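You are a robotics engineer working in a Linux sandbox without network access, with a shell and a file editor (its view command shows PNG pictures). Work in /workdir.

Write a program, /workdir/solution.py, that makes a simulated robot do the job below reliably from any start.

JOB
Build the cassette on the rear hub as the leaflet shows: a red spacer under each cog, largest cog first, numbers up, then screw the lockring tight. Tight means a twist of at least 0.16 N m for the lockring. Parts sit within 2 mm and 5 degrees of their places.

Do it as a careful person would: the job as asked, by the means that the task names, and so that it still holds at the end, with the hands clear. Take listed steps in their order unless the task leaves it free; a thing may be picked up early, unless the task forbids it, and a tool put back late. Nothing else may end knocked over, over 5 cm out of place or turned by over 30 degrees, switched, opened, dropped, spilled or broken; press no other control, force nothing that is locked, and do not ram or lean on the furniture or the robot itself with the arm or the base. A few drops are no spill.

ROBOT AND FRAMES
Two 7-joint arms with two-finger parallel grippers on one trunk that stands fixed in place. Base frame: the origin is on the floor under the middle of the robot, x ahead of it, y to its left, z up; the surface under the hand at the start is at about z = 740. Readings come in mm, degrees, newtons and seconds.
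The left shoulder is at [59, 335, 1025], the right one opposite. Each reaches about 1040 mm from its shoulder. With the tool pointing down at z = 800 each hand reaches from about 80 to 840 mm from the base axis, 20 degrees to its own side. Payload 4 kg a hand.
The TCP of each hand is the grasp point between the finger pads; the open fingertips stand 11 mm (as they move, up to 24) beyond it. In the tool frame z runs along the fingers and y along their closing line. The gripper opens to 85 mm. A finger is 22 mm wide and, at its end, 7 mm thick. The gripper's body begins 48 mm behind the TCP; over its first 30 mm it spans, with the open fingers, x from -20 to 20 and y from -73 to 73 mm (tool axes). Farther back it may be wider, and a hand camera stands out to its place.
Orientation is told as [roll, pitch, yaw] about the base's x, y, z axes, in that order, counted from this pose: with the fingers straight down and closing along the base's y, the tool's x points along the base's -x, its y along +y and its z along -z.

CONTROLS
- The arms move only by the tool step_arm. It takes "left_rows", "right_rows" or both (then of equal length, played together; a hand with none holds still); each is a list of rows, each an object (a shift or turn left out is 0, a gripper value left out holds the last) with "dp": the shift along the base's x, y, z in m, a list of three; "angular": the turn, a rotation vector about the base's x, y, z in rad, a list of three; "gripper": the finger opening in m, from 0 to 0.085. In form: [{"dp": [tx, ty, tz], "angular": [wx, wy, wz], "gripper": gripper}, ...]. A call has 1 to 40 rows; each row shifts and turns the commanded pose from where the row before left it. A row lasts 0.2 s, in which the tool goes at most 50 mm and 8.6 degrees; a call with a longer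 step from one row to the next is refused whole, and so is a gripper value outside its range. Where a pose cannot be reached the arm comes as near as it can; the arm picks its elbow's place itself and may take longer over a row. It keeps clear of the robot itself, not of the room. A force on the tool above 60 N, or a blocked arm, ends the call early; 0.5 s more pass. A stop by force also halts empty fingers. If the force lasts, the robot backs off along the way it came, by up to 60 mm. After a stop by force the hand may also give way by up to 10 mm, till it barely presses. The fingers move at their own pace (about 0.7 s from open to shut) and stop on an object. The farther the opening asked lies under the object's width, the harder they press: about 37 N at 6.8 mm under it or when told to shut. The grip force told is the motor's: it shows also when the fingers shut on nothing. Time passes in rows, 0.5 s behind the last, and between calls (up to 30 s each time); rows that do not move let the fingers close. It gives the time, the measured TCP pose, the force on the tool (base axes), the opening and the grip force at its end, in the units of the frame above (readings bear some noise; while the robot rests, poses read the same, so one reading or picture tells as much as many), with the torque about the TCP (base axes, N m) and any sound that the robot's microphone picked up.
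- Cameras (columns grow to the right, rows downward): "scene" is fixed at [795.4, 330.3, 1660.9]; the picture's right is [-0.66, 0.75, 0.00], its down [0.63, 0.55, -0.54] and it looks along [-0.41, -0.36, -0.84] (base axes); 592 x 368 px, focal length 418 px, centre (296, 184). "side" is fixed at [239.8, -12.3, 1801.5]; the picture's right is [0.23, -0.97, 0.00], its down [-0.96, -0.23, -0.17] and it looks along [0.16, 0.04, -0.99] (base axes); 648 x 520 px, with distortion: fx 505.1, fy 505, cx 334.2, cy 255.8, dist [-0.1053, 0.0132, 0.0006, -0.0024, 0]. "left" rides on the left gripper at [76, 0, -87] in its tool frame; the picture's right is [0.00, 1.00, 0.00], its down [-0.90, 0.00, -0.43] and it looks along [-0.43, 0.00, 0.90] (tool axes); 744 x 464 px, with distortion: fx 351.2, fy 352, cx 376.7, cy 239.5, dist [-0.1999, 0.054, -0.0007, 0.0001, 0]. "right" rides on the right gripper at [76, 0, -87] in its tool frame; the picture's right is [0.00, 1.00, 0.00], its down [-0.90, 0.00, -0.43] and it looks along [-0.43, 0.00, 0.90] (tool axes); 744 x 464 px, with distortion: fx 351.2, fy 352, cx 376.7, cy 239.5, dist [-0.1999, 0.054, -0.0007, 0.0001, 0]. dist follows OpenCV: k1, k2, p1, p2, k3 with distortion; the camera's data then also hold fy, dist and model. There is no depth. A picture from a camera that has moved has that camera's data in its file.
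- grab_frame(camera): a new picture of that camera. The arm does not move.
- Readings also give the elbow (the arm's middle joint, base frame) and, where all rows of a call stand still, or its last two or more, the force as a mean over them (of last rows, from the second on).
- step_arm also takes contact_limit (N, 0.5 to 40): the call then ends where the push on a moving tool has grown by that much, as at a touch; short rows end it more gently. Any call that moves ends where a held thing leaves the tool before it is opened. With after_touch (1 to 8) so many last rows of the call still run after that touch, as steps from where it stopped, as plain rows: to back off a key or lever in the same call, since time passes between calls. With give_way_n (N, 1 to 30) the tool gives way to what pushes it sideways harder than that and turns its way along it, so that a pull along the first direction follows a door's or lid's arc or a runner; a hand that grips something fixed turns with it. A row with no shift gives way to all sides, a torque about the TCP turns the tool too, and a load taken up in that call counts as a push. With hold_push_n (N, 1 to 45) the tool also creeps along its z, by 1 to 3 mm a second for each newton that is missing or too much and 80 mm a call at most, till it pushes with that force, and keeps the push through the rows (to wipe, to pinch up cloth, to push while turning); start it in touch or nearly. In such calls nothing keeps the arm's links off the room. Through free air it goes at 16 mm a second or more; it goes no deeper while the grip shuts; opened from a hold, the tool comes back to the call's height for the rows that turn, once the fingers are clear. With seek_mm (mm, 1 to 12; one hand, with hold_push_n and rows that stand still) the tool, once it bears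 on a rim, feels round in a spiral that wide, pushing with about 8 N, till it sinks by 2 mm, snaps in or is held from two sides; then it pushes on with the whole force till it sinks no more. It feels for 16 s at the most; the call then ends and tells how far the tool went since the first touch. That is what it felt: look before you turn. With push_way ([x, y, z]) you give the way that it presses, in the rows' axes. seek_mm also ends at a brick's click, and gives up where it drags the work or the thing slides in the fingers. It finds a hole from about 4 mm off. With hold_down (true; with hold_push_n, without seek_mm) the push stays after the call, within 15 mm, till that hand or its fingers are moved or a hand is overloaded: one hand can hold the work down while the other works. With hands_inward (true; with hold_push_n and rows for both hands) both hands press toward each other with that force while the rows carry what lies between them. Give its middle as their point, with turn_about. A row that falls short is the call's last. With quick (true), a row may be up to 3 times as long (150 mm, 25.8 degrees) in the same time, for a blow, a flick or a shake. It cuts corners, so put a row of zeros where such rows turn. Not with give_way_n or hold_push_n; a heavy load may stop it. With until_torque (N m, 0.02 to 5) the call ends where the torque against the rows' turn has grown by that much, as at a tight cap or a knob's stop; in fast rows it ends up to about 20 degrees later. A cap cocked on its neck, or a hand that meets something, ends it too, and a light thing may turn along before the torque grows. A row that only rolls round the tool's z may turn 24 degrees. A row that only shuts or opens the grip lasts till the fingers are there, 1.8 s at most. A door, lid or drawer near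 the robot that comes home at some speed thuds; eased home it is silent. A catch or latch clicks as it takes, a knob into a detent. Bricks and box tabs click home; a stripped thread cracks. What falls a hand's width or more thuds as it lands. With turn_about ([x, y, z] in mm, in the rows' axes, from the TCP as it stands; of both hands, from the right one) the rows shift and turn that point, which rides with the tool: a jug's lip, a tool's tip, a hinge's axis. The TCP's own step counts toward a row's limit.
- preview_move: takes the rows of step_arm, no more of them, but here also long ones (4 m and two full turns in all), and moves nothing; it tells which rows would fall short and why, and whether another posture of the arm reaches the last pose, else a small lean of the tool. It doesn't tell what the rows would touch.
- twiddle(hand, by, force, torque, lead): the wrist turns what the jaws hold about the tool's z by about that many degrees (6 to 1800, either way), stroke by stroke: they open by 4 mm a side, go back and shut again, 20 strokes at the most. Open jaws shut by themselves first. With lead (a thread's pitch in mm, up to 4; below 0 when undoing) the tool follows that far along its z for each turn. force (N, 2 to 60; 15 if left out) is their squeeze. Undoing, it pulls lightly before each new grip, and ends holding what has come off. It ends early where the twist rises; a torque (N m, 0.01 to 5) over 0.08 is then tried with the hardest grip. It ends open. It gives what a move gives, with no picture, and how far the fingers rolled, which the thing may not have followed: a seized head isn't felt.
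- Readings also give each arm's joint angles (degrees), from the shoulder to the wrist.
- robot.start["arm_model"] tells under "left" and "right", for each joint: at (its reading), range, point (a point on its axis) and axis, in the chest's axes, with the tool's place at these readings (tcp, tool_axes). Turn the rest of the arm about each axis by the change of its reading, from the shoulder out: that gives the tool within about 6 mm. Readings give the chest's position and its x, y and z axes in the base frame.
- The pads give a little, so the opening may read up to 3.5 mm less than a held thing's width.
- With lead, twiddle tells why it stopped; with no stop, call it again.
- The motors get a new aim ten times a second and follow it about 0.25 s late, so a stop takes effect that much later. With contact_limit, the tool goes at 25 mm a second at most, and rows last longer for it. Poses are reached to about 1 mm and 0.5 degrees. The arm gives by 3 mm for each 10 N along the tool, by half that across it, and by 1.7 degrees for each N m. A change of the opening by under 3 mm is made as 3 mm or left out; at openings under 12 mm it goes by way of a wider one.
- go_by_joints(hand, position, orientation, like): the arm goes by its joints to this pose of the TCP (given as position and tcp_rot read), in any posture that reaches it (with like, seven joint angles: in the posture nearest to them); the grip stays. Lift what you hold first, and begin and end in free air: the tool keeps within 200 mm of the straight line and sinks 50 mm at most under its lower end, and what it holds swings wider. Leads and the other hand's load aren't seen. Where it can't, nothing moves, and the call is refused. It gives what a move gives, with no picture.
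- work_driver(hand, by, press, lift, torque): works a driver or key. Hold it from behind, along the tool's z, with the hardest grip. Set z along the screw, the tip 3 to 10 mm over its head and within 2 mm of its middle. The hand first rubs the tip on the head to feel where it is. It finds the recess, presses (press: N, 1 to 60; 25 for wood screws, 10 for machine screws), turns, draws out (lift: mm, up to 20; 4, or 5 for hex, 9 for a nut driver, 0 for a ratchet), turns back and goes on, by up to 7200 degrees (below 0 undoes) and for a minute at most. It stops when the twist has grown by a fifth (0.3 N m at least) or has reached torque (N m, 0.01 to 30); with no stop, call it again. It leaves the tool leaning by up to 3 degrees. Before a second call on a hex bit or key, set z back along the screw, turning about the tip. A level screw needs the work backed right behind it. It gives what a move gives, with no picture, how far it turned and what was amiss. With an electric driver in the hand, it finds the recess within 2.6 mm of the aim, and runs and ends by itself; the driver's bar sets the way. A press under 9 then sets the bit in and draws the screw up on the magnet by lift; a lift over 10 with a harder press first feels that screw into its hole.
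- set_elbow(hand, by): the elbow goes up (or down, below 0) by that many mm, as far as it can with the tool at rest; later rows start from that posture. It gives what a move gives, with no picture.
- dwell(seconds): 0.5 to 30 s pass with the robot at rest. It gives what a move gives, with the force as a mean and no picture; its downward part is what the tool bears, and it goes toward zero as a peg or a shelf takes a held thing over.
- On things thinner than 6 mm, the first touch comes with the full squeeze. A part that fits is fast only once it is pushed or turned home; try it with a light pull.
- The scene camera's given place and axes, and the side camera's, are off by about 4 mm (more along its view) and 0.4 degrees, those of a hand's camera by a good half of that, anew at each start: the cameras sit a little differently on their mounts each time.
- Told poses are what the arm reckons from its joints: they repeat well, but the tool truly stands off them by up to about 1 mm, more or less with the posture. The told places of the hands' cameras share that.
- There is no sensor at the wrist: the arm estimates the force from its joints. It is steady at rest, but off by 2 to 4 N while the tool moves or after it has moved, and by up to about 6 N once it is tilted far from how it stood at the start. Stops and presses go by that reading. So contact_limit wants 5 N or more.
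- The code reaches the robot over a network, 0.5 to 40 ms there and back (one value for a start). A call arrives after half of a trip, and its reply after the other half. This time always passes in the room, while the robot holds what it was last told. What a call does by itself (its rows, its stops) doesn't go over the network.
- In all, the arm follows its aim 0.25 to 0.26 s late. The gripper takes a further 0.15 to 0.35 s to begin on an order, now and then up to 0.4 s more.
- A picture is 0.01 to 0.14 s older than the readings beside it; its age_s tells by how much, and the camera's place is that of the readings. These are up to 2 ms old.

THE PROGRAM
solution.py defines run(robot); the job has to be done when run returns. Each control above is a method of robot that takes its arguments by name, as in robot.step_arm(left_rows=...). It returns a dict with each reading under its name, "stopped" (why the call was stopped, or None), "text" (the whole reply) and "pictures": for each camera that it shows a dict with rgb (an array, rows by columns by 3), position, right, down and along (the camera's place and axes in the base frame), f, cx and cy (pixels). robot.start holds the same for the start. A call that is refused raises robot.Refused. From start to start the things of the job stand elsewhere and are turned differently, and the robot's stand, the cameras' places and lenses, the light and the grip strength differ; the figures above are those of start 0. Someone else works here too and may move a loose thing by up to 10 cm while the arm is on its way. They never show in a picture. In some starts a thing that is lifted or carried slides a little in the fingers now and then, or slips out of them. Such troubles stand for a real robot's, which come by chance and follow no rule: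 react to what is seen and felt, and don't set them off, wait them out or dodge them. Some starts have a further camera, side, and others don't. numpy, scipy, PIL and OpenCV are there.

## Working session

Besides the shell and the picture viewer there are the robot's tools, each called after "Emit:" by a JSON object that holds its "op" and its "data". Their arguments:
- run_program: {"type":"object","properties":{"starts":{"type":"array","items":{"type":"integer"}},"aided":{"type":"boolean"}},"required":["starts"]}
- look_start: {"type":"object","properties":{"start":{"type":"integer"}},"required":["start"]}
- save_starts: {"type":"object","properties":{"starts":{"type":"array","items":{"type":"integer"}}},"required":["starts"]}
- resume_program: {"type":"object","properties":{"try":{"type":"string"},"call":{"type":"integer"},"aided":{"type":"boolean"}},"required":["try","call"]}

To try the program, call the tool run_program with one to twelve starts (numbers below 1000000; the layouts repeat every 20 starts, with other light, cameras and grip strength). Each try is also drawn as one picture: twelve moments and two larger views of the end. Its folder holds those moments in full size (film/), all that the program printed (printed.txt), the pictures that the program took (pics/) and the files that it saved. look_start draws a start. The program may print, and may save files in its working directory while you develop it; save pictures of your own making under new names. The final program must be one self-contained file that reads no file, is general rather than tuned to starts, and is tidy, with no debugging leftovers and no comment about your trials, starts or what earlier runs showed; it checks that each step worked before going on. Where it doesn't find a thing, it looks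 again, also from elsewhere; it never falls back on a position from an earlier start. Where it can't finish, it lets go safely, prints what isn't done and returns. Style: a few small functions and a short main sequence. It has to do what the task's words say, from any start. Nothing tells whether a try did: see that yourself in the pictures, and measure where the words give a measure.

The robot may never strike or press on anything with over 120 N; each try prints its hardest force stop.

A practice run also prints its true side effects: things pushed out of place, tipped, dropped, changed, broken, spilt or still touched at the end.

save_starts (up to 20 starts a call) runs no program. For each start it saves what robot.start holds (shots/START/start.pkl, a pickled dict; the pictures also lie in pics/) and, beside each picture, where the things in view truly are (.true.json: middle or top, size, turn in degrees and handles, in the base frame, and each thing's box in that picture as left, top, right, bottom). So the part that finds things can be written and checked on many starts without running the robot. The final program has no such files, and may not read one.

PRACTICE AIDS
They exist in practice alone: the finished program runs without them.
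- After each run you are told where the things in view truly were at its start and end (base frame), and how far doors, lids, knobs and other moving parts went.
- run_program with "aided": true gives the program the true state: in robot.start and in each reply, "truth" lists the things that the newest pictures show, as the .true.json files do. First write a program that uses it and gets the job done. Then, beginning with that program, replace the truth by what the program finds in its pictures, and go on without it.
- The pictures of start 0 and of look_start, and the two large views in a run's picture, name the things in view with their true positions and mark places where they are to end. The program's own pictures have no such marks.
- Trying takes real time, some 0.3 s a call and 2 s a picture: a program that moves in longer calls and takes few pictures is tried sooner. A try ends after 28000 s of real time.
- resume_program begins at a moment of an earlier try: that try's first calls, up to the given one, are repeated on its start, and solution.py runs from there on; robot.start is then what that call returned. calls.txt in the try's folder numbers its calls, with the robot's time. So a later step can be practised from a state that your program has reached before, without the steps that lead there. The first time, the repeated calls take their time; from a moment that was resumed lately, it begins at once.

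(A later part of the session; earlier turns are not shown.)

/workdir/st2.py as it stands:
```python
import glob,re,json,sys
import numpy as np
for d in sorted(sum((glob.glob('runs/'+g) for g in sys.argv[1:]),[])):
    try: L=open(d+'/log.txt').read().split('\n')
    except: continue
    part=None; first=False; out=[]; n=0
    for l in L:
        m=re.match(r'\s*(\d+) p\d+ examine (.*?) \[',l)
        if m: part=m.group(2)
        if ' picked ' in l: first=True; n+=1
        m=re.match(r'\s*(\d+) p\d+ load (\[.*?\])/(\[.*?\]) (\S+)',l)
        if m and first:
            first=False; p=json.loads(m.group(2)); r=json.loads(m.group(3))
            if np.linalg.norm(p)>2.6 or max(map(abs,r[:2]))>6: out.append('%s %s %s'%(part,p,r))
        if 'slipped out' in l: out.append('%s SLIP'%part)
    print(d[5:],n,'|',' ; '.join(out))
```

Emit:
{"op": "run_program", "data": {"starts": [402,414,400,401,403,404,405,406,407,408]}}

```text
start 402: the program ran to its end; ended at 1095 s after 695 calls; force stops 0; side effects: none; picture: runs/060_start402/film.png
truly, at the start (base frame, mm): cassette spacer middle [474.0, 257.0, 755.0], turned -90.0 degrees; twenty-one-tooth cog middle [670.0, 236.0, 761.0], turned -90.0 degrees; cassette spacer middle [474.0, 188.0, 755.0], turned -90.0 degrees; nineteen-tooth cog middle [735.0, 140.0, 761.0], turned -90.0 degrees; cassette spacer middle [474.0, 119.0, 755.0], turned -90.0 degrees; seventeen-tooth cog middle [735.0, -38.0, 761.0], turned -90.0 degrees; cassette spacer middle [474.0, 50.0, 755.0], turned -90.0 degrees; sixteen-tooth cog middle [668.0, -140.0, 761.0], turned -90.0 degrees; cassette spacer middle [474.0, -19.0, 755.0], turned -90.0 degrees; fifteen-tooth cog middle [558.0, 248.0, 761.0], turned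 -90.0 degrees; cassette spacer middle [474.0, -88.0, 755.0], turned -90.0 degrees; fourteen-tooth cog middle [562.0, 153.0, 761.0], turned -90.0 degrees; cassette spacer middle [474.0, -157.0, 755.0], turned -90.0 degrees; thirteen-tooth cog middle [562.0, -53.0, 761.0], turned -90.0 degrees; cassette spacer middle [541.0, 51.0, 755.0], turned -91.0 degrees; twelve-tooth cog middle [558.0, -148.0, 761.0], turned -90.0 degrees
truly, at the end (base frame, mm): cassette spacer middle [625.0, 50.0, 862.0], turned -87.0 degrees; twenty-one-tooth cog middle [625.0, 50.0, 856.0], turned -90.0 degrees; cassette spacer middle [625.0, 50.0, 871.0], turned -94.0 degrees; nineteen-tooth cog middle [625.0, 50.0, 860.0], turned -89.0 degrees; cassette spacer middle [625.0, 50.0, 880.0], turned -91.0 degrees; seventeen-tooth cog middle [625.0, 51.0, 864.0], turned -89.0 degrees; cassette spacer middle [625.0, 50.0, 884.0], turned -90.0 degrees; sixteen-tooth cog middle [625.0, 50.0, 869.0], turned -90.0 degrees; cassette spacer middle [625.0, 50.0, 875.0], turned -90.0 degrees; fifteen-tooth cog middle [625.0, 51.0, 873.0], turned -91.0 degrees; cassette spacer middle [625.0, 50.0, 867.0], turned -89.0 degrees; fourteen-tooth cog middle [625.0, 51.0, 878.0], turned -90.0 degrees; cassette spacer middle [625.0, 50.0, 858.0], turned -93.0 degrees; thirteen-tooth cog middle [625.0, 51.0, 882.0], turned -91.0 degrees; cassette spacer middle [625.0, 50.0, 853.0], turned -91.0 degrees; twelve-tooth cog middle [625.0, 50.0, 887.0], turned -90.0 degrees
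 1088 The cassette is built and the lockring is tight.
sim 1095 s, real 1321 s, 91 pictures {'step_arm': 1003, 'grab_frame': 139, 'go_by_joints': 3, 'preview_move': 18, 'twiddle': 116}

start 414: the program ran to its end; ended at 1064 s after 682 calls; force stops 0; side effects: none; picture: runs/060_start414/film.png
truly, at the start (base frame, mm): cassette spacer middle [324.0, 207.0, 755.0], turned -90.0 degrees; twenty-one-tooth cog middle [520.0, 186.0, 761.0], turned -90.0 degrees; cassette spacer middle [324.0, 138.0, 755.0], turned -90.0 degrees; nineteen-tooth cog middle [585.0, 90.0, 761.0], turned -90.0 degrees; cassette spacer middle [324.0, 69.0, 755.0], turned -90.0 degrees; seventeen-tooth cog middle [585.0, -88.0, 761.0], turned -90.0 degrees; cassette spacer middle [324.0, 0.0, 755.0], turned -90.0 degrees; sixteen-tooth cog middle [518.0, -190.0, 761.0], turned -90.0 degrees; cassette spacer middle [324.0, -69.0, 755.0], turned -90.0 degrees; fifteen-tooth cog middle [408.0, 198.0, 761.0], turned -90.0 degrees; cassette spacer middle [324.0, -138.0, 755.0], turned -90.0 degrees; fourteen-tooth cog middle [412.0, 103.0, 761.0], turned -90.0 degrees; cassette spacer middle [324.0, -207.0, 755.0], turned -90.0 degrees; thirteen-tooth cog middle [412.0, -103.0, 761.0], turned -90.0 degrees; cassette spacer middle [392.0, 0.0, 755.0], turned -90.0 degrees; twelve-tooth cog middle [408.0, -198.0, 761.0], turned -90.0 degrees
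truly, at the end (base frame, mm): cassette spacer middle [475.0, 0.0, 858.0], turned -88.0 degrees; twenty-one-tooth cog middle [475.0, 0.0, 856.0], turned -89.0 degrees; cassette spacer middle [475.0, 0.0, 871.0], turned -91.0 degrees; nineteen-tooth cog middle [475.0, 1.0, 860.0], turned -89.0 degrees; cassette spacer middle [475.0, 0.0, 880.0], turned -88.0 degrees; seventeen-tooth cog middle [475.0, 0.0, 864.0], turned -90.0 degrees; cassette spacer middle [475.0, 0.0, 884.0], turned -90.0 degrees; sixteen-tooth cog middle [475.0, 0.0, 869.0], turned -91.0 degrees; cassette spacer middle [475.0, 0.0, 875.0], turned -88.0 degrees; fifteen-tooth cog middle [475.0, 0.0, 873.0], turned -90.0 degrees; cassette spacer middle [475.0, 0.0, 867.0], turned -86.0 degrees; fourteen-tooth cog middle [475.0, 1.0, 878.0], turned -90.0 degrees; cassette spacer middle [475.0, 0.0, 862.0], turned -88.0 degrees; thirteen-tooth cog middle [475.0, 0.0, 882.0], turned -90.0 degrees; cassette spacer middle [475.0, 0.0, 853.0], turned -90.0 degrees; twelve-tooth cog middle [475.0, 0.0, 887.0], turned -90.0 degrees
 1054 The cassette is built and the lockring is tight.
sim 1064 s, real 1213 s, 86 pictures {'step_arm': 933, 'go_by_joints': 9, 'grab_frame': 107, 'preview_move': 8, 'twiddle': 112}

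start 400: the program ran to its end; ended at 1076 s after 686 calls; force stops 0; side effects: none; picture: runs/060_start400/film.png
truly, at the start (base frame, mm): cassette spacer middle [374.0, 207.0, 755.0], turned -90.0 degrees; twenty-one-tooth cog middle [570.0, 186.0, 761.0], turned -90.0 degrees; cassette spacer middle [374.0, 138.0, 755.0], turned -90.0 degrees; nineteen-tooth cog middle [635.0, 90.0, 761.0], turned -90.0 degrees; cassette spacer middle [374.0, 69.0, 755.0], turned -90.0 degrees; seventeen-tooth cog middle [635.0, -88.0, 761.0], turned -90.0 degrees; cassette spacer middle [374.0, 0.0, 755.0], turned -90.0 degrees; sixteen-tooth cog middle [568.0, -190.0, 761.0], turned -90.0 degrees; cassette spacer middle [374.0, -69.0, 755.0], turned -90.0 degrees; fifteen-tooth cog middle [458.0, 198.0, 761.0], turned -90.0 degrees; cassette spacer middle [374.0, -138.0, 755.0], turned -90.0 degrees; fourteen-tooth cog middle [462.0, 103.0, 761.0], turned -90.0 degrees; cassette spacer middle [374.0, -207.0, 755.0], turned -90.0 degrees; thirteen-tooth cog middle [462.0, -103.0, 761.0], turned -90.0 degrees; cassette spacer middle [442.0, 0.0, 755.0], turned -90.0 degrees; twelve-tooth cog middle [458.0, -198.0, 761.0], turned -90.0 degrees
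truly, at the end (base frame, mm): cassette spacer middle [525.0, 0.0, 862.0], turned -89.0 degrees; twenty-one-tooth cog middle [525.0, 0.0, 856.0], turned -90.0 degrees; cassette spacer middle [525.0, 0.0, 871.0], turned -89.0 degrees; nineteen-tooth cog middle [525.0, 1.0, 860.0], turned -90.0 degrees; cassette spacer middle [525.0, 0.0, 880.0], turned -85.0 degrees; seventeen-tooth cog middle [525.0, 0.0, 864.0], turned -90.0 degrees; cassette spacer middle [525.0, 0.0, 884.0], turned -91.0 degrees; sixteen-tooth cog middle [525.0, 0.0, 869.0], turned -89.0 degrees; cassette spacer middle [525.0, 0.0, 875.0], turned -87.0 degrees; fifteen-tooth cog middle [525.0, 0.0, 873.0], turned -89.0 degrees; cassette spacer middle [525.0, 0.0, 867.0], turned -88.0 degrees; fourteen-tooth cog middle [525.0, 0.0, 878.0], turned -90.0 degrees; cassette spacer middle [525.0, 0.0, 858.0], turned -88.0 degrees; thirteen-tooth cog middle [525.0, 0.0, 882.0], turned -90.0 degrees; cassette spacer middle [525.0, 0.0, 853.0], turned -89.0 degrees; twelve-tooth cog middle [525.0, 0.0, 887.0], turned -90.0 degrees
 1069 The cassette is built and the lockring is tight.
sim 1076 s, real 1390 s, 95 pictures {'step_arm': 1072, 'grab_frame': 148, 'go_by_joints': 5, 'preview_move': 10, 'twiddle': 109}

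start 401: the program ran to its end; ended at 1028 s after 681 calls; force stops 0; side effects: none; picture: runs/060_start401/film.png
truly, at the start (base frame, mm): cassette spacer middle [424.0, 257.0, 755.0], turned -90.0 degrees; twenty-one-tooth cog middle [620.0, 236.0, 761.0], turned -90.0 degrees; cassette spacer middle [424.0, 188.0, 755.0], turned -90.0 degrees; nineteen-tooth cog middle [685.0, 140.0, 761.0], turned -90.0 degrees; cassette spacer middle [424.0, 119.0, 755.0], turned -90.0 degrees; seventeen-tooth cog middle [685.0, -38.0, 761.0], turned -90.0 degrees; cassette spacer middle [424.0, 50.0, 755.0], turned -90.0 degrees; sixteen-tooth cog middle [618.0, -140.0, 761.0], turned -90.0 degrees; cassette spacer middle [423.0, -19.0, 755.0], turned -90.0 degrees; fifteen-tooth cog middle [508.0, 250.0, 761.0], turned -87.0 degrees; cassette spacer middle [424.0, -88.0, 755.0], turned -90.0 degrees; fourteen-tooth cog middle [512.0, 153.0, 761.0], turned -90.0 degrees; cassette spacer middle [424.0, -157.0, 755.0], turned -90.0 degrees; thirteen-tooth cog middle [512.0, -53.0, 761.0], turned -90.0 degrees; cassette spacer middle [492.0, 50.0, 755.0], turned -90.0 degrees; twelve-tooth cog middle [508.0, -148.0, 761.0], turned -90.0 degrees
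truly, at the end (base frame, mm): cassette spacer middle [575.0, 50.0, 858.0], turned -88.0 degrees; twenty-one-tooth cog middle [575.0, 50.0, 856.0], turned -90.0 degrees; cassette spacer middle [575.0, 50.0, 871.0], turned -89.0 degrees; nineteen-tooth cog middle [575.0, 50.0, 860.0], turned -90.0 degrees; cassette spacer middle [575.0, 50.0, 880.0], turned -91.0 degrees; seventeen-tooth cog middle [575.0, 50.0, 864.0], turned -91.0 degrees; cassette spacer middle [575.0, 50.0, 884.0], turned -90.0 degrees; sixteen-tooth cog middle [575.0, 51.0, 869.0], turned -90.0 degrees; cassette spacer middle [575.0, 50.0, 875.0], turned -90.0 degrees; fifteen-tooth cog middle [575.0, 50.0, 873.0], turned -90.0 degrees; cassette spacer middle [575.0, 50.0, 867.0], turned -89.0 degrees; fourteen-tooth cog middle [575.0, 51.0, 878.0], turned -90.0 degrees; cassette spacer middle [575.0, 50.0, 862.0], turned -88.0 degrees; thirteen-tooth cog middle [575.0, 51.0, 882.0], turned -90.0 degrees; cassette spacer middle [575.0, 50.0, 853.0], turned -90.0 degrees; twelve-tooth cog middle [575.0, 50.0, 887.0], turned -91.0 degrees
 1021 The cassette is built and the lockring is tight.
sim 1028 s, real 1242 s, 96 pictures {'step_arm': 961, 'grab_frame': 122, 'go_by_joints': 4, 'preview_move': 8, 'twiddle': 96}

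start 403: the program ran to its end; ended at 977 s after 638 calls; force stops 0; side effects: none; picture: runs/060_start403/film.png
truly, at the start (base frame, mm): cassette spacer middle [324.0, 157.0, 755.0], turned -90.0 degrees; twenty-one-tooth cog middle [520.0, 136.0, 761.0], turned -90.0 degrees; cassette spacer middle [324.0, 88.0, 755.0], turned -90.0 degrees; nineteen-tooth cog middle [585.0, 40.0, 761.0], turned -90.0 degrees; cassette spacer middle [324.0, 19.0, 755.0], turned -90.0 degrees; seventeen-tooth cog middle [585.0, -138.0, 761.0], turned -90.0 degrees; cassette spacer middle [324.0, -50.0, 755.0], turned -90.0 degrees; sixteen-tooth cog middle [518.0, -240.0, 761.0], turned -90.0 degrees; cassette spacer middle [324.0, -119.0, 755.0], turned -90.0 degrees; fifteen-tooth cog middle [408.0, 148.0, 761.0], turned -90.0 degrees; cassette spacer middle [324.0, -188.0, 755.0], turned -90.0 degrees; fourteen-tooth cog middle [412.0, 53.0, 761.0], turned -90.0 degrees; cassette spacer middle [324.0, -257.0, 755.0], turned -90.0 degrees; thirteen-tooth cog middle [412.0, -153.0, 761.0], turned -90.0 degrees; cassette spacer middle [392.0, -50.0, 755.0], turned -90.0 degrees; twelve-tooth cog middle [408.0, -248.0, 761.0], turned -89.0 degrees
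truly, at the end (base frame, mm): cassette spacer middle [475.0, -50.0, 862.0], turned -92.0 degrees; twenty-one-tooth cog middle [475.0, -50.0, 856.0], turned -92.0 degrees; cassette spacer middle [475.0, -50.0, 871.0], turned -91.0 degrees; nineteen-tooth cog middle [475.0, -49.0, 860.0], turned -90.0 degrees; cassette spacer middle [475.0, -50.0, 880.0], turned -90.0 degrees; seventeen-tooth cog middle [475.0, -50.0, 864.0], turned -90.0 degrees; cassette spacer middle [475.0, -50.0, 884.0], turned -90.0 degrees; sixteen-tooth cog middle [475.0, -50.0, 869.0], turned -90.0 degrees; cassette spacer middle [475.0, -50.0, 875.0], turned -90.0 degrees; fifteen-tooth cog middle [475.0, -50.0, 873.0], turned -91.0 degrees; cassette spacer middle [475.0, -50.0, 867.0], turned -89.0 degrees; fourteen-tooth cog middle [475.0, -50.0, 878.0], turned -89.0 degrees; cassette spacer middle [475.0, -50.0, 858.0], turned -92.0 degrees; thirteen-tooth cog middle [475.0, -50.0, 882.0], turned -90.0 degrees; cassette spacer middle [475.0, -50.0, 853.0], turned -91.0 degrees; twelve-tooth cog middle [475.0, -50.0, 887.0], turned -90.0 degrees
  970 The cassette is built and the lockring is tight.
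sim 977 s, real 1135 s, 86 pictures {'step_arm': 862, 'grab_frame': 111, 'go_by_joints': 4, 'preview_move': 9, 'twiddle': 100}

start 404: the program ran to its end; ended at 1004 s after 646 calls; force stops 0; side effects: none; picture: runs/060_start404/film.png
truly, at the start (base frame, mm): cassette spacer middle [274.0, 157.0, 755.0], turned -90.0 degrees; twenty-one-tooth cog middle [470.0, 136.0, 761.0], turned -90.0 degrees; cassette spacer middle [274.0, 88.0, 755.0], turned -90.0 degrees; nineteen-tooth cog middle [535.0, 40.0, 761.0], turned -90.0 degrees; cassette spacer middle [274.0, 19.0, 755.0], turned -90.0 degrees; seventeen-tooth cog middle [535.0, -138.0, 761.0], turned -90.0 degrees; cassette spacer middle [274.0, -50.0, 755.0], turned -90.0 degrees; sixteen-tooth cog middle [468.0, -240.0, 761.0], turned -90.0 degrees; cassette spacer middle [274.0, -119.0, 755.0], turned -90.0 degrees; fifteen-tooth cog middle [358.0, 148.0, 761.0], turned -90.0 degrees; cassette spacer middle [274.0, -188.0, 755.0], turned -90.0 degrees; fourteen-tooth cog middle [363.0, 53.0, 761.0], turned -91.0 degrees; cassette spacer middle [274.0, -257.0, 755.0], turned -90.0 degrees; thirteen-tooth cog middle [362.0, -153.0, 761.0], turned -90.0 degrees; cassette spacer middle [342.0, -50.0, 755.0], turned -90.0 degrees; twelve-tooth cog middle [358.0, -248.0, 761.0], turned -90.0 degrees
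truly, at the end (base frame, mm): cassette spacer middle [425.0, -50.0, 862.0], turned -88.0 degrees; twenty-one-tooth cog middle [425.0, -50.0, 856.0], turned -90.0 degrees; cassette spacer middle [425.0, -50.0, 871.0], turned -90.0 degrees; nineteen-tooth cog middle [425.0, -49.0, 860.0], turned -90.0 degrees; cassette spacer middle [425.0, -50.0, 880.0], turned -91.0 degrees; seventeen-tooth cog middle [425.0, -50.0, 864.0], turned -90.0 degrees; cassette spacer middle [425.0, -50.0, 884.0], turned -90.0 degrees; sixteen-tooth cog middle [425.0, -50.0, 869.0], turned -91.0 degrees; cassette spacer middle [425.0, -50.0, 875.0], turned -91.0 degrees; fifteen-tooth cog middle [425.0, -50.0, 873.0], turned -90.0 degrees; cassette spacer middle [425.0, -50.0, 867.0], turned -89.0 degrees; fourteen-tooth cog middle [425.0, -50.0, 878.0], turned -90.0 degrees; cassette spacer middle [425.0, -50.0, 858.0], turned -91.0 degrees; thirteen-tooth cog middle [425.0, -49.0, 882.0], turned -90.0 degrees; cassette spacer middle [425.0, -50.0, 853.0], turned -91.0 degrees; twelve-tooth cog middle [425.0, -50.0, 887.0], turned -90.0 degrees
  994 The cassette is built and the lockring is tight.
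sim 1004 s, real 1336 s, 90 pictures {'step_arm': 1063, 'grab_frame': 116, 'go_by_joints': 3, 'preview_move': 7, 'twiddle': 105}

start 405: the program ran to its end; ended at 1009 s after 662 calls; force stops 0; side effects: none; picture: runs/060_start405/film.png
truly, at the start (base frame, mm): cassette spacer middle [424.0, 257.0, 755.0], turned -90.0 degrees; twenty-one-tooth cog middle [620.0, 236.0, 761.0], turned -90.0 degrees; cassette spacer middle [424.0, 188.0, 755.0], turned -90.0 degrees; nineteen-tooth cog middle [685.0, 140.0, 761.0], turned -90.0 degrees; cassette spacer middle [424.0, 119.0, 755.0], turned -90.0 degrees; seventeen-tooth cog middle [685.0, -38.0, 761.0], turned -90.0 degrees; cassette spacer middle [424.0, 50.0, 755.0], turned -90.0 degrees; sixteen-tooth cog middle [618.0, -140.0, 761.0], turned -90.0 degrees; cassette spacer middle [424.0, -19.0, 755.0], turned -90.0 degrees; fifteen-tooth cog middle [508.0, 248.0, 761.0], turned -90.0 degrees; cassette spacer middle [424.0, -88.0, 755.0], turned -90.0 degrees; fourteen-tooth cog middle [512.0, 153.0, 761.0], turned -90.0 degrees; cassette spacer middle [424.0, -157.0, 755.0], turned -90.0 degrees; thirteen-tooth cog middle [512.0, -53.0, 761.0], turned -90.0 degrees; cassette spacer middle [492.0, 50.0, 755.0], turned -90.0 degrees; twelve-tooth cog middle [508.0, -148.0, 761.0], turned -90.0 degrees
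truly, at the end (base frame, mm): cassette spacer middle [575.0, 50.0, 858.0], turned -91.0 degrees; twenty-one-tooth cog middle [575.0, 50.0, 856.0], turned -90.0 degrees; cassette spacer middle [575.0, 50.0, 867.0], turned -93.0 degrees; nineteen-tooth cog middle [575.0, 50.0, 860.0], turned -91.0 degrees; cassette spacer middle [575.0, 50.0, 875.0], turned -88.0 degrees; seventeen-tooth cog middle [575.0, 50.0, 864.0], turned -90.0 degrees; cassette spacer middle [575.0, 50.0, 884.0], turned -91.0 degrees; sixteen-tooth cog middle [575.0, 50.0, 869.0], turned -90.0 degrees; cassette spacer middle [575.0, 50.0, 880.0], turned -88.0 degrees; fifteen-tooth cog middle [575.0, 50.0, 873.0], turned -89.0 degrees; cassette spacer middle [575.0, 50.0, 871.0], turned -90.0 degrees; fourteen-tooth cog middle [575.0, 50.0, 878.0], turned -90.0 degrees; cassette spacer middle [575.0, 50.0, 862.0], turned -90.0 degrees; thirteen-tooth cog middle [575.0, 50.0, 882.0], turned -90.0 degrees; cassette spacer middle [575.0, 50.0, 853.0], turned -88.0 degrees; twelve-tooth cog middle [575.0, 50.0, 887.0], turned -90.0 degrees
 1003 The cassette is built and the lockring is tight.
sim 1009 s, real 1193 s, 92 pictures {'step_arm': 920, 'grab_frame': 123, 'go_by_joints': 4, 'preview_move': 9, 'twiddle': 93}

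start 406: the program ran to its end; ended at 994 s after 644 calls; force stops 0; side effects: none; picture: runs/060_start406/film.png
truly, at the start (base frame, mm): cassette spacer middle [274.0, 257.0, 755.0], turned -90.0 degrees; twenty-one-tooth cog middle [470.0, 236.0, 761.0], turned -90.0 degrees; cassette spacer middle [274.0, 188.0, 755.0], turned -90.0 degrees; nineteen-tooth cog middle [535.0, 140.0, 761.0], turned -90.0 degrees; cassette spacer middle [274.0, 119.0, 755.0], turned -90.0 degrees; seventeen-tooth cog middle [535.0, -38.0, 761.0], turned -90.0 degrees; cassette spacer middle [274.0, 50.0, 755.0], turned -90.0 degrees; sixteen-tooth cog middle [468.0, -140.0, 761.0], turned -90.0 degrees; cassette spacer middle [274.0, -19.0, 755.0], turned -90.0 degrees; fifteen-tooth cog middle [358.0, 248.0, 761.0], turned -90.0 degrees; cassette spacer middle [274.0, -88.0, 755.0], turned -90.0 degrees; fourteen-tooth cog middle [362.0, 153.0, 761.0], turned -90.0 degrees; cassette spacer middle [274.0, -157.0, 755.0], turned -90.0 degrees; thirteen-tooth cog middle [362.0, -53.0, 761.0], turned -90.0 degrees; cassette spacer middle [342.0, 50.0, 755.0], turned -90.0 degrees; twelve-tooth cog middle [358.0, -148.0, 761.0], turned -90.0 degrees
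truly, at the end (base frame, mm): cassette spacer middle [425.0, 50.0, 862.0], turned -89.0 degrees; twenty-one-tooth cog middle [425.0, 51.0, 856.0], turned -89.0 degrees; cassette spacer middle [425.0, 50.0, 871.0], turned -92.0 degrees; nineteen-tooth cog middle [425.0, 51.0, 860.0], turned -90.0 degrees; cassette spacer middle [425.0, 50.0, 880.0], turned -90.0 degrees; seventeen-tooth cog middle [425.0, 51.0, 864.0], turned -90.0 degrees; cassette spacer middle [425.0, 50.0, 884.0], turned -89.0 degrees; sixteen-tooth cog middle [425.0, 50.0, 869.0], turned -90.0 degrees; cassette spacer middle [425.0, 50.0, 875.0], turned -89.0 degrees; fifteen-tooth cog middle [425.0, 51.0, 873.0], turned -90.0 degrees; cassette spacer middle [425.0, 50.0, 867.0], turned -87.0 degrees; fourteen-tooth cog middle [425.0, 50.0, 878.0], turned -90.0 degrees; cassette spacer middle [425.0, 50.0, 858.0], turned -89.0 degrees; thirteen-tooth cog middle [425.0, 50.0, 882.0], turned -90.0 degrees; cassette spacer middle [425.0, 50.0, 853.0], turned -88.0 degrees; twelve-tooth cog middle [425.0, 51.0, 887.0], turned -90.0 degrees
  988 The cassette is built and the lockring is tight.
sim 994 s, real 1149 s, 88 pictures {'step_arm': 903, 'go_by_joints': 5, 'grab_frame': 114, 'preview_move': 12, 'twiddle': 89}

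start 407: the program ran to its end; ended at 1027 s after 663 calls; force stops 0; side effects: none; picture: runs/060_start407/film.png
truly, at the start (base frame, mm): cassette spacer middle [374.0, 307.0, 755.0], turned -90.0 degrees; twenty-one-tooth cog middle [570.0, 286.0, 761.0], turned -90.0 degrees; cassette spacer middle [374.0, 238.0, 755.0], turned -90.0 degrees; nineteen-tooth cog middle [635.0, 190.0, 761.0], turned -90.0 degrees; cassette spacer middle [374.0, 169.0, 755.0], turned -90.0 degrees; seventeen-tooth cog middle [635.0, 12.0, 761.0], turned -90.0 degrees; cassette spacer middle [374.0, 100.0, 755.0], turned -90.0 degrees; sixteen-tooth cog middle [568.0, -90.0, 761.0], turned -90.0 degrees; cassette spacer middle [374.0, 31.0, 755.0], turned -90.0 degrees; fifteen-tooth cog middle [458.0, 298.0, 761.0], turned -90.0 degrees; cassette spacer middle [374.0, -38.0, 755.0], turned -90.0 degrees; fourteen-tooth cog middle [462.0, 203.0, 761.0], turned -90.0 degrees; cassette spacer middle [374.0, -107.0, 755.0], turned -90.0 degrees; thirteen-tooth cog middle [462.0, -3.0, 761.0], turned -90.0 degrees; cassette spacer middle [442.0, 100.0, 755.0], turned -90.0 degrees; twelve-tooth cog middle [458.0, -98.0, 761.0], turned -90.0 degrees
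truly, at the end (base frame, mm): cassette spacer middle [525.0, 100.0, 862.0], turned -92.0 degrees; twenty-one-tooth cog middle [525.0, 100.0, 856.0], turned -89.0 degrees; cassette spacer middle [525.0, 100.0, 871.0], turned -93.0 degrees; nineteen-tooth cog middle [525.0, 100.0, 860.0], turned -92.0 degrees; cassette spacer middle [525.0, 100.0, 880.0], turned -88.0 degrees; seventeen-tooth cog middle [525.0, 100.0, 864.0], turned -90.0 degrees; cassette spacer middle [525.0, 100.0, 884.0], turned -90.0 degrees; sixteen-tooth cog middle [525.0, 100.0, 869.0], turned -90.0 degrees; cassette spacer middle [525.0, 100.0, 875.0], turned -92.0 degrees; fifteen-tooth cog middle [525.0, 100.0, 873.0], turned -90.0 degrees; cassette spacer middle [525.0, 100.0, 867.0], turned -91.0 degrees; fourteen-tooth cog middle [525.0, 100.0, 878.0], turned -90.0 degrees; cassette spacer middle [525.0, 100.0, 858.0], turned -91.0 degrees; thirteen-tooth cog middle [525.0, 100.0, 882.0], turned -89.0 degrees; cassette spacer middle [525.0, 100.0, 853.0], turned -89.0 degrees; twelve-tooth cog middle [525.0, 100.0, 887.0], turned -90.0 degrees
 1021 The cassette is built and the lockring is tight.
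sim 1027 s, real 1257 s, 93 pictures {'step_arm': 940, 'go_by_joints': 10, 'grab_frame': 142, 'preview_move': 9, 'twiddle': 100}

start 408: the program ran to its end; ended at 992 s after 655 calls; force stops 0; side effects: none; picture: runs/060_start408/film.png
truly, at the start (base frame, mm): cassette spacer middle [324.0, 257.0, 755.0], turned -90.0 degrees; twenty-one-tooth cog middle [520.0, 236.0, 761.0], turned -90.0 degrees; cassette spacer middle [324.0, 188.0, 755.0], turned -90.0 degrees; nineteen-tooth cog middle [585.0, 140.0, 761.0], turned -90.0 degrees; cassette spacer middle [324.0, 119.0, 755.0], turned -90.0 degrees; seventeen-tooth cog middle [585.0, -38.0, 761.0], turned -90.0 degrees; cassette spacer middle [324.0, 50.0, 755.0], turned -90.0 degrees; sixteen-tooth cog middle [518.0, -140.0, 761.0], turned -90.0 degrees; cassette spacer middle [324.0, -19.0, 755.0], turned -90.0 degrees; fifteen-tooth cog middle [408.0, 248.0, 761.0], turned -90.0 degrees; cassette spacer middle [324.0, -88.0, 755.0], turned -90.0 degrees; fourteen-tooth cog middle [412.0, 153.0, 761.0], turned -90.0 degrees; cassette spacer middle [324.0, -157.0, 755.0], turned -90.0 degrees; thirteen-tooth cog middle [412.0, -53.0, 761.0], turned -90.0 degrees; cassette spacer middle [392.0, 50.0, 755.0], turned -90.0 degrees; twelve-tooth cog middle [408.0, -148.0, 761.0], turned -90.0 degrees
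truly, at the end (base frame, mm): cassette spacer middle [475.0, 50.0, 862.0], turned -90.0 degrees; twenty-one-tooth cog middle [475.0, 50.0, 856.0], turned -89.0 degrees; cassette spacer middle [475.0, 50.0, 871.0], turned -90.0 degrees; nineteen-tooth cog middle [475.0, 51.0, 860.0], turned -90.0 degrees; cassette spacer middle [475.0, 50.0, 880.0], turned -82.0 degrees; seventeen-tooth cog middle [475.0, 51.0, 864.0], turned -90.0 degrees; cassette spacer middle [475.0, 50.0, 884.0], turned -89.0 degrees; sixteen-tooth cog middle [475.0, 50.0, 869.0], turned -90.0 degrees; cassette spacer middle [475.0, 50.0, 875.0], turned -88.0 degrees; fifteen-tooth cog middle [475.0, 50.0, 873.0], turned -90.0 degrees; cassette spacer middle [475.0, 50.0, 867.0], turned -87.0 degrees; fourteen-tooth cog middle [475.0, 50.0, 878.0], turned -90.0 degrees; cassette spacer middle [475.0, 50.0, 858.0], turned -88.0 degrees; thirteen-tooth cog middle [475.0, 50.0, 882.0], turned -90.0 degrees; cassette spacer middle [475.0, 50.0, 853.0], turned -90.0 degrees; twelve-tooth cog middle [475.0, 51.0, 887.0], turned -90.0 degrees
  986 The cassette is built and the lockring is tight.
sim 992 s, real 1167 s, 92 pictures {'step_arm': 888, 'go_by_joints': 6, 'grab_frame': 138, 'preview_move': 10, 'twiddle': 93}
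```

```bash
cd /workdir && for r in runs/060_*; do echo "== $r"; grep -E " (twists|twiddle|pressed) " $r/log.txt | tail -14 | cut -c1-170; done | head -150; python st1.py '060_*'; python st2.py '060_*'
```

```text
== runs/060_start400
  412 p48 pressed -4.08 [0.8, -0.5, 0.6]
  838 p95 twiddle None [525.5, -0.2, 913.1]/[0.4, -0.1, 25.4] 58.8
  884 p95 twiddle None [525.1, -0.7, 913.0]/[-0.6, 0.2, 175.6] 58.5
  895 p95 pressed 0.26 [0.4, 0.9, 1.8]
  918 p95 twists 0.3 [0.32, 0.2, 0.27, 0.29, 0.3, 0.36, 0.32, 0.33, 0.34, 0.26, 0.45, 0.12] 30.8
  930 p95 twists 0.3 [0.32, 0.2, 0.34, 0.33, 0.29, 0.2, 0.31, 0.26, 0.33, 0.33, 0.24, 0.32] 0.2
  956 p95 twiddle the twist at the wrist rose to the torque asked for [524.9, -0.8, 912.5]/[-0.2, -0.2, 101.2] 58.8
  968 p95 pressed -0.34 [2.5, -0.1, 1.5]
  991 p95 twists 0.48 [0.46, 0.57, 0.56, 0.6, 0.53, 0.32, 0.37, 0.53, 0.53, 0.45, 0.34, 0.61] 30.9
 1004 p95 twists 0.23 [0.32, 0.34, 0.19, 0.27, 0.19, 0.29, 0.23, 0.3, 0.25, 0.14, 0.27, 0.14] 0.0
 1024 p95 twiddle the twist at the wrist rose to the torque asked for [526.0, -0.1, 912.7]/[-0.1, 0.1, -153.4] 58.8
 1034 p95 pressed -0.14 [2.5, 1.0, 1.5]
 1056 p95 twists 0.49 [0.53, 0.58, 0.54, 0.51, 0.47, 0.46, 0.38, 0.47, 0.58, 0.46, 0.44, 0.54] 30.7
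 1069 p95 twists 0.24 [0.23, 0.06, 0.26, 0.27, 0.1, 0.23, 0.16, 0.19, 0.32, 0.31, 0.28, 0.23] 0.1
== runs/060_start401
  460 p59 pressed -21.87 [-1.5, -0.1, 1.7]
  799 p96 twiddle None [574.6, 50.9, 913.2]/[0.5, -0.0, -29.4] 58.8
  845 p96 twiddle None [575.3, 50.8, 912.7]/[0.7, 0.2, 111.0] 58.8
  854 p96 pressed 0.27 [-1.4, -0.2, 1.3]
  876 p96 twists 0.01 [-0.13, 0.04, 0.0, -0.06, -0.08, 0.0, 0.05, 0.04, 0.05, 0.06, 0.03, -0.03] 31.7
  889 p96 twists 0.01 [0.01, 0.0, -0.03, 0.04, 0.07, 0.1, 0.02, -0.01, -0.08, -0.03, -0.02, 0.04] 0.1
  913 p96 twiddle the twist at the wrist rose to the torque asked for [574.7, 50.6, 913.1]/[-0.4, -0.4, 94.3] 58.8
  921 p96 pressed -0.23 [0.0, 0.1, 0.9]
  944 p96 twists 0.29 [0.33, 0.34, 0.29, 0.4, 0.31, 0.28, 0.15, 0.22, 0.31, 0.51, 0.28, 0.18] 31.7
  956 p96 twists -0.08 [-0.08, 0.0, -0.03, -0.1, -0.06, -0.15, 0.02, -0.1, -0.09, -0.13, -0.1, -0.06] 0.1
  976 p96 twiddle the twist at the wrist rose to the torque asked for [574.8, 50.5, 912.9]/[-0.3, 0.3, 137.7] 59.6
  986 p96 pressed -0.43 [-0.6, 0.0, 1.4]
 1009 p96 twists 0.31 [0.26, 0.22, 0.25, 0.33, 0.42, 0.16, 0.21, 0.19, 0.29, 0.53, 0.44, 0.28] 31.3
 1021 p96 twists 0.03 [-0.06, -0.06, 0.02, -0.02, -0.01, 0.06, 0.11, 0.01, 0.08, 0.1, -0.05, 0.02] 0.0
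== runs/060_start402
  875 p91 twists 0.2 [0.15, 0.06, 0.06, 0.09, 0.14, 0.18, 0.17, 0.25, 0.28, 0.29, 0.29, 0.25] 27.0
  888 p91 twists 0.03 [0.15, 0.07, 0.11, 0.06, 0.08, 0.08, 0.01, 0.04, 0.08, 0.03, -0.11, -0.06] 0.1
  913 p91 twiddle the twist at the wrist rose to the torque asked for [624.9, 51.0, 913.0]/[-0.3, 0.2, 91.3] 59.5
  922 p91 pressed 0.07 [-0.1, -0.6, 0.6]
  944 p91 twists 0.5 [0.57, 0.59, 0.49, 0.4, 0.44, 0.54, 0.53, 0.54, 0.39, 0.56, 0.54, 0.56] 27.5
  956 p91 twists 0.34 [0.21, 0.26, 0.36, 0.31, 0.35, 0.45, 0.43, 0.32, 0.38, 0.34, 0.2, 0.23] 0.0
  976 p91 twiddle the twist at the wrist rose to the torque asked for [626.1, 49.7, 913.4]/[0.1, -0.0, 150.7] 58.8
  986 p91 pressed 0.17 [0.2, -1.2, 1.6]
 1008 p91 twists 0.5 [0.49, 0.51, 0.49, 0.49, 0.47, 0.5, 0.47, 0.45, 0.35, 0.54, 0.64, 0.58] 25.7
 1020 p91 twists 0.15 [0.2, 0.13, 0.13, 0.22, 0.28, 0.21, 0.21, 0.1, 0.18, 0.05, 0.08, 0.07] 0.0
 1041 p91 twiddle the twist at the wrist rose to the torque asked for [625.6, 50.0, 913.1]/[0.1, 0.2, 136.3] 59.5
 1052 p91 pressed 0.07 [0.1, -0.8, 0.3]
 1075 p91 twists 0.4 [0.51, 0.42, 0.43, 0.41, 0.42, 0.42, 0.4, 0.28, 0.26, 0.4, 0.49, 0.46] 26.2
 1088 p91 twists 0.19 [0.18, 0.16, 0.16, 0.21, 0.25, 0.15, 0.21, 0.21, 0.19, 0.19, 0.15, 0.21] 0.1
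== runs/060_start403
  749 p86 twiddle None [474.7, -50.2, 912.8]/[-0.5, -0.6, -53.4] 58.3
  795 p86 twiddle None [474.4, -50.4, 912.7]/[-0.5, 0.1, 96.6] 58.9
  803 p86 pressed 0.56 [-1.4, 2.2, 2.5]
  826 p86 twists 0.04 [-0.02, 0.03, -0.04, 0.04, 0.05, 0.05, 0.04, 0.02, 0.09, 0.09, 0.07, -0.01] 32.9
  838 p86 twists -0.03 [0.05, -0.05, 0.14, 0.01, -0.01, -0.13, -0.05, -0.07, 0.01, -0.09, -0.05, -0.02] 0.1
  863 p86 twiddle the twist at the wrist rose to the torque asked for [474.7, -49.6, 913.4]/[0.0, 0.1, 87.1] 58.3
  871 p86 pressed 0.26 [-0.9, 0.0, 2.1]
  893 p86 twists 0.38 [0.43, 0.43, 0.54, 0.33, 0.31, 0.44, 0.45, 0.47, 0.41, 0.22, 0.27, 0.39] 32.8
  906 p86 twists -0.02 [-0.04, 0.02, 0.01, 0.01, 0.04, -0.04, 0.05, -0.08, 0.01, -0.1, -0.08, 0.0] 0.1
  926 p86 twiddle the twist at the wrist rose to the torque asked for [474.8, -50.8, 912.0]/[0.0, 0.3, 129.4] 58.9
  935 p86 pressed 0.26 [-0.9, 2.3, 3.3]
  958 p86 twists 0.42 [0.34, 0.49, 0.54, 0.51, 0.38, 0.44, 0.44, 0.46, 0.5, 0.29, 0.3, 0.35] 32.6
  970 p86 twists -0.0 [-0.04, 0.0, 0.01, 0.09, -0.12, -0.04, -0.07, -0.02, 0.07, 0.08, -0.03, -0.01] 0.0
== runs/060_start404
  765 p90 twiddle None [425.7, -49.8, 912.8]/[0.8, 0.0, 7.8] 58.4
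  811 p90 twiddle None [424.9, -49.5, 912.1]/[0.4, 0.2, 178.4] 58.8
  822 p90 pressed 0.36 [0.9, -0.9, -0.2]
  844 p90 twists 0.02 [0.13, 0.11, 0.06, -0.02, 0.01, -0.02, 0.04, 0.02, -0.03, -0.01, 0.02, 0.1] 33.9
  858 p90 twists 0.03 [0.05, 0.02, 0.0, -0.03, 0.02, -0.05, 0.01, 0.07, 0.08, 0.05, 0.07, 0.05] 0.0
  881 p90 twiddle the twist at the wrist rose to the torque asked for [425.1, -49.7, 912.7]/[-0.1, 0.1, 133.4] 59.5
  893 p90 pressed 0.06 [-2.5, -1.8, 2.3]
  915 p90 twists 0.45 [0.67, 0.56, 0.46, 0.5, 0.55, 0.62, 0.48, 0.44, 0.29, 0.38, 0.41, 0.38] 33.7
  928 p90 twists 0.08 [0.01, -0.05, 0.09, 0.07, 0.08, 0.13, 0.06, 0.08, 0.06, 0.04, 0.11, 0.06] 0.1
  948 p90 twiddle the twist at the wrist rose to the torque asked for [425.6, -49.1, 913.9]/[0.2, -0.0, -146.1] 59.1
  957 p90 pressed -0.14 [-1.8, -3.0, 3.4]
  980 p90 twists 0.44 [0.52, 0.5, 0.47, 0.45, 0.47, 0.56, 0.47, 0.42, 0.33, 0.4, 0.4, 0.43] 32.9
  994 p90 twists 0.04 [0.05, 0.02, 0.06, 0.03, -0.01, -0.01, 0.0, 0.02, 0.15, 0.0, 0.09, 0.07] 0.0
== runs/060_start405
  515 p64 pressed -17.38 [0.9, -0.1, 3.9]
  780 p92 twiddle None [575.1, 49.9, 913.6]/[-0.7, -0.2, -29.1] 58.9
  826 p92 twiddle None [575.2, 49.6, 912.0]/[0.3, -0.3, 111.3] 58.9
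  835 p92 pressed 0.47 [0.2, -0.6, 1.8]
  857 p92 twists 0.07 [0.1, 0.08, 0.06, 0.16, 0.08, 0.09, 0.0, 0.0, 0.09, 0.09, 0.1, 0.07] 40.0
  870 p92 twists -0.07 [0.01, 0.03, -0.02, -0.06, -0.05, -0.06, -0.08, -0.09, -0.07, -0.06, -0.12, -0.07] 0.0
  894 p92 twiddle the twist at the wrist rose to the torque asked for [574.9, 49.8, 912.7]/[0.2, -0.0, 100.4] 58.3
  902 p92 pressed 0.07 [0.6, 0.2, 3.2]
  925 p92 twists 0.49 [0.23, 0.48, 0.45, 0.41, 0.41, 0.5, 0.62, 0.52, 0.49, 0.47, 0.48, 0.54] 39.8
  937 p92 twists -0.04 [-0.1, -0.04, -0.07, -0.03, -0.07, -0.01, -0.02, -0.04, -0.07, 0.0, 0.0, -0.05] 0.1
  958 p92 twiddle the twist at the wrist rose to the torque asked for [575.6, 49.4, 913.0]/[0.1, 0.0, 143.7] 59.2
  968 p92 pressed 0.17 [0.8, -0.7, 2.8]
  990 p92 twists 0.43 [0.33, 0.44, 0.42, 0.34, 0.35, 0.43, 0.56, 0.43, 0.41, 0.36, 0.52, 0.53] 40.0
 1003 p92 twists -0.09 [-0.14, -0.14, -0.09, 0.02, 0.1, -0.04, -0.12, -0.11, -0.21, -0.2, -0.12, -0.13] 0.1
== runs/060_start406
  204 p26 pressed -35.48 [-1.4, 0.4, 9.7]
  760 p88 twiddle None [424.7, 49.8, 912.1]/[0.6, -0.1, 26.6] 58.8
  806 p88 twiddle None [424.9, 50.5, 912.1]/[0.8, 0.4, -173.4] 58.5
  817 p88 pressed 0.26 [-0.2, 2.0, 0.4]
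  840 p88 twists 0.09 [0.15, 0.17, 0.12, 0.04, 0.04, 0.08, 0.11, 0.12, 0.13, 0.14, 0.08, 0.07] 32.9
  852 p88 twists 0.03 [0.08, 0.01, 0.11, 0.13, 0.1, -0.02, 0.0, -0.05, -0.02, 0.0, 0.0, 0.06] 0.1
  876 p88 twiddle the twist at the wrist rose to the torque asked for [424.8, 50.2, 912.3]/[-0.1, -0.0, 140.9] 58.8
  888 p88 pressed -0.14 [1.1, 1.6, -0.3]
  910 p88 twists 0.41 [0.25, 0.33, 0.33, 0.47, 0.49, 0.34, 0.37, 0.46, 0.5, 0.45, 0.4, 0.33] 32.5
  922 p88 twists 0.03 [-0.03, -0.02, 0.0, -0.01, 0.01, 0.08, 0.05, -0.02, 0.0, -0.01, 0.04, 0.12] 0.0
  943 p88 twiddle the twist at the wrist rose to the torque asked for [425.8, 50.9, 912.9]/[-0.2, -0.0, -144.5] 59.5
  953 p88 pressed -0.14 [0.2, 1.4, 1.5]
  975 p88 twists 0.38 [0.35, 0.28, 0.27, 0.43, 0.39, 0.27, 0.35, 0.45, 0.48, 0.44, 0.35, 0.34] 32.9
  988 p88 twists 0.04 [0.03, -0.02, 0.08, 0.07, 0.04, -0.03, 0.07, 0.01, 0.06, 0.04, -0.07, 0.15] 0.1
== runs/060_start407
  594 p74 pressed -12.97 [-0.1, -0.5, 0.4]
  799 p93 twiddle None [525.2, 100.0, 913.7]/[-0.1, -0.7, -47.1] 58.5
  845 p93 twiddle None [525.5, 100.0, 911.9]/[0.5, -0.1, 113.3] 58.9
  854 p93 pressed 0.47 [-0.9, 0.0, 2.3]
  877 p93 twists -0.05 [-0.09, -0.06, -0.08, -0.04, -0.07, -0.06, -0.04, -0.04, -0.02, -0.03, -0.05, -0.04] 38.1
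  890 p93 twists -0.15 [-0.15, -0.12, -0.14, -0.13, -0.19, -0.17, -0.1, -0.19, -0.19, -0.09, -0.08, -0.17] 0.0
  912 p93 twiddle the twist at the wrist rose to the torque asked for [525.2, 99.7, 912.1]/[-0.2, -0.2, 64.2] 58.5
  920 p93 pressed 0.07 [-0.7, 0.2, 1.5]
  942 p93 twists 0.55 [0.43, 0.56, 0.47, 0.35, 0.54, 0.66, 0.69, 0.55, 0.4, 0.51, 0.65, 0.68] 38.1
  955 p93 twists -0.02 [0.08, 0.02, 0.04, -0.04, -0.03, 0.03, 0.01, -0.04, -0.03, -0.09, -0.04, -0.02] 0.0
  975 p93 twiddle the twist at the wrist rose to the torque asked for [526.7, 98.8, 913.5]/[0.1, 0.0, 145.5] 59.3
  985 p93 pressed -0.03 [-0.7, 0.3, 1.2]
 1008 p93 twists 0.45 [0.51, 0.6, 0.49, 0.41, 0.49, 0.53, 0.61, 0.51, 0.32, 0.25, 0.38, 0.48] 38.5
 1021 p93 twists 0.05 [-0.02, -0.05, 0.1, 0.04, 0.02, 0.09, 0.07, 0.03, 0.05, 0.04, 0.03, 0.06] 0.1
== runs/060_start408
  305 p39 pressed -30.38 [-0.1, 0.9, 1.9]
  760 p92 twiddle None [476.1, 50.7, 913.5]/[0.3, -0.7, 32.6] 58.4
  806 p92 twiddle None [474.8, 50.2, 911.9]/[-0.3, -0.1, -176.9] 58.4
  817 p92 pressed 0.37 [-1.6, -1.4, 1.7]
  839 p92 twists -0.08 [0.01, 0.04, -0.06, -0.16, -0.13, -0.2, -0.01, -0.06, -0.07, -0.06, 0.01, -0.04] 37.7
  851 p92 twists -0.04 [-0.05, -0.07, -0.06, -0.05, 0.01, 0.01, -0.06, -0.05, -0.07, -0.01, -0.01, -0.07] 0.0
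  874 p92 twiddle the twist at the wrist rose to the torque asked for [475.3, 50.0, 912.8]/[-0.1, -0.1, 118.9] 58.8
  887 p92 pressed -0.33 [-1.0, 0.0, 1.7]
  909 p92 twists 0.32 [0.4, 0.31, 0.31, 0.38, 0.51, 0.39, 0.31, 0.12, 0.25, 0.2, 0.42, 0.3] 36.9
  921 p92 twists -0.07 [-0.02, -0.07, -0.07, -0.18, -0.08, 0.02, 0.0, -0.09, -0.08, -0.06, -0.08, -0.1] 0.0
  941 p92 twiddle the twist at the wrist rose to the torque asked for [476.6, 51.3, 912.7]/[0.0, -0.3, -142.3] 58.4
  951 p92 pressed -0.03 [0.0, -1.0, 2.0]
  973 p92 twists 0.3 [0.41, 0.28, 0.21, 0.27, 0.37, 0.44, 0.23, 0.12, 0.28, 0.41, 0.45, 0.23] 36.8
  986 p92 twists -0.13 [-0.08, -0.15, -0.16, -0.23, -0.12, -0.13, -0.08, -0.07, -0.09, -0.23, -0.15, -0.05] 0.1
== runs/060_start414
  842 p86 twists 0.02 [-0.03, 0.02, 0.01, -0.02, 0.09, -0.06, 0.03, 0.06, -0.03, -0.02, 0.09, 0.06] 42.1
  855 p86 twists 0.02 [0.05, 0.05, -0.05, 0.09, -0.01, 0.07, 0.13, -0.08, -0.03, 0.07, -0.03, 0.05] 0.0
  878 p86 twiddle the twist at the wrist rose to the torque asked for [474.9, 0.6, 911.4]/[-0.2, -0.0, 126.2] 58.2
  890 p86 pressed 0.16 [1.2, -0.7, 3.0]
  913 p86 twists 0.0 [0.0, 0.09, -0.09, -0.04, 0.13, -0.07, 0.05, -0.03, 0.05, -0.04, 0.03, 0.04] 22.3
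  925 p86 twists 0.02 [0.06, -0.04, 0.06, 0.01, 0.0, 0.13, -0.04, 0.01, 0.01, 0.04, 0.02, 0.01] 0.0
  945 p86 twiddle the twist at the wrist rose to the torque asked for [475.4, 1.4, 912.9]/[0.0, 0.1, -148.0] 58.9
  955 p86 pressed 0.16 [0.2, 0.6, 2.4]
  977 p86 twists 0.47 [0.59, 0.53, 0.56, 0.63, 0.48, 0.37, 0.37, 0.51, 0.58, 0.42, 0.48, 0.29] 41.8
  990 p86 twists 0.05 [0.06, 0.01, 0.0, 0.06, 0.04, -0.03, 0.04, 0.06, 0.02, 0.18, 0.04, 0.12] 0.1
 1010 p86 twiddle the twist at the wrist rose to the torque asked for [475.2, 1.6, 913.1]/[0.1, -0.1, -147.6] 58.9
 1020 p86 pressed -0.04 [1.7, 0.2, 1.4]
 1042 p86 twists 0.53 [0.38, 0.44, 0.66, 0.81, 0.62, 0.43, 0.4, 0.5, 0.57, 0.57, 0.34, 0.4] 41.3
 1054 p86 twists 0.02 [0.02, 0.02, 0.08, -0.06, 0.06, 0.04, 0.05, -0.03, 0.02, -0.05, 0.07, -0.03] 0.0
spacer 52 down cam,side | load cam,side,z | aim cam,side
 mean [-0.07  0.03 -0.33  0.03 -0.2  -0.02 -0.11] 
 sd   [0.36 0.19 0.5  0.46 0.68 0.52 0.39] 
 corr with down cam [ 1.    0.14  0.36 -0.07  0.08  0.28 -0.09]
 regress const,loadcam,loadz,aimcam [ 0.01  0.25 -0.01  0.17] resid 0.33
cog 41 down cam,side | load cam,side,z | aim cam,side
 mean [-0.14 -0.01 -0.29  0.09 -0.3   0.04  0.  ] 
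 sd   [0.33 0.3  0.89 0.66 0.74 0.43 0.41] 
 corr with down cam [ 1.    0.15 -0.16  0.03 -0.11 -0.13  0.12]
 regress const,loadcam,loadz,aimcam [-0.16 -0.06 -0.04 -0.1 ] resid 0.33
060_start400 18 | spacer 7 [0.2, 0.8, -1.1] [-7.4, 6.6, -0.4]
060_start401 17 | 16T cog [6.6, -1.6, -1.6] [0.1, -3.0, -0.6] ; spacer 5 [-0.8, 0.1, 7.1] [0.8, 1.3, -0.1] ; lockring [-2.0, 0.7, -2.8] [0.8, 1.1, -0.1]
060_start402 17 | 19T cog [2.5, 1.1, 0.9] [-2.8, -1.4, -0.7] ; 17T cog [-3.2, -5.3, -2.1] [-8.6, 2.4, 0.6]
060_start403 17 | lockring [0.3, -0.0, 2.6] [0.7, -0.5, -0.1]
060_start404 17 | 15T cog [-3.9, -1.5, -0.3] [-1.3, -2.8, 0.6]
060_start405 17 | 
060_start406 17 | 
060_start407 17 | spacer 7 [0.2, 0.1, 3.5] [0.1, 0.9, 0.1]
060_start408 17 | 19T cog [1.1, 0.3, 2.6] [-3.8, -1.6, -0.3]
060_start414 17 | /workdir/st1.py:23: RuntimeWarning: Mean of empty slice.
  print(kind,len(R),'down cam,side | load cam,side,z | aim cam,side\n mean',X.mean(0).round(2),'\n sd  ',X.std(0).round(2),'\n corr with down cam',np.corrcoef(X.T)[0].round(2))
numpy/_core/_methods.py:144: RuntimeWarning: invalid value encountered in scalar divide
  ret = ret.dtype.type(ret / rcount)
numpy/_core/_methods.py:222: RuntimeWarning: Degrees of freedom <= 0 for slice
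  ret = _var(a, axis=axis, dtype=dtype, out=out, ddof=ddof,
numpy/_core/_methods.py:180: RuntimeWarning: invalid value encountered in divide
  arrmean = um.true_divide(arrmean, div, out=arrmean,
numpy/_core/_methods.py:214: RuntimeWarning: invalid value encountered in scalar divide
  ret = ret.dtype.type(ret / rcount)
numpy/lib/_function_base_impl.py:571: RuntimeWarning: Mean of empty slice.
  avg = a.mean(axis, **keepdims_kw)
numpy/_core/_methods.py:136: RuntimeWarning: invalid value encountered in divide
  ret = um.true_divide(
numpy/lib/_function_base_impl.py:3057: RuntimeWarning: Degrees of freedom <= 0 for slice
  c = cov(x, y, rowvar, dtype=dtype)
numpy/lib/_function_base_impl.py:2914: RuntimeWarning: divide by zero encountered in divide
  c *= np.true_divide(1, fact)
numpy/lib/_function_base_impl.py:2914: RuntimeWarning: invalid value encountered in multiply
  c *= np.true_divide(1, fact)
Traceback (most recent call last):
  File "/workdir/st1.py", line 23, in <module>
    print(kind,len(R),'down cam,side | load cam,side,z | aim cam,side\n mean',X.mean(0).round(2),'\n sd  ',X.std(0).round(2),'\n corr with down cam',np.corrcoef(X.T)[0].round(2))
                                                                                                                                                     ~~~~~~~~~~~~~~~~^^^
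IndexError: invalid index to scalar variable.
```

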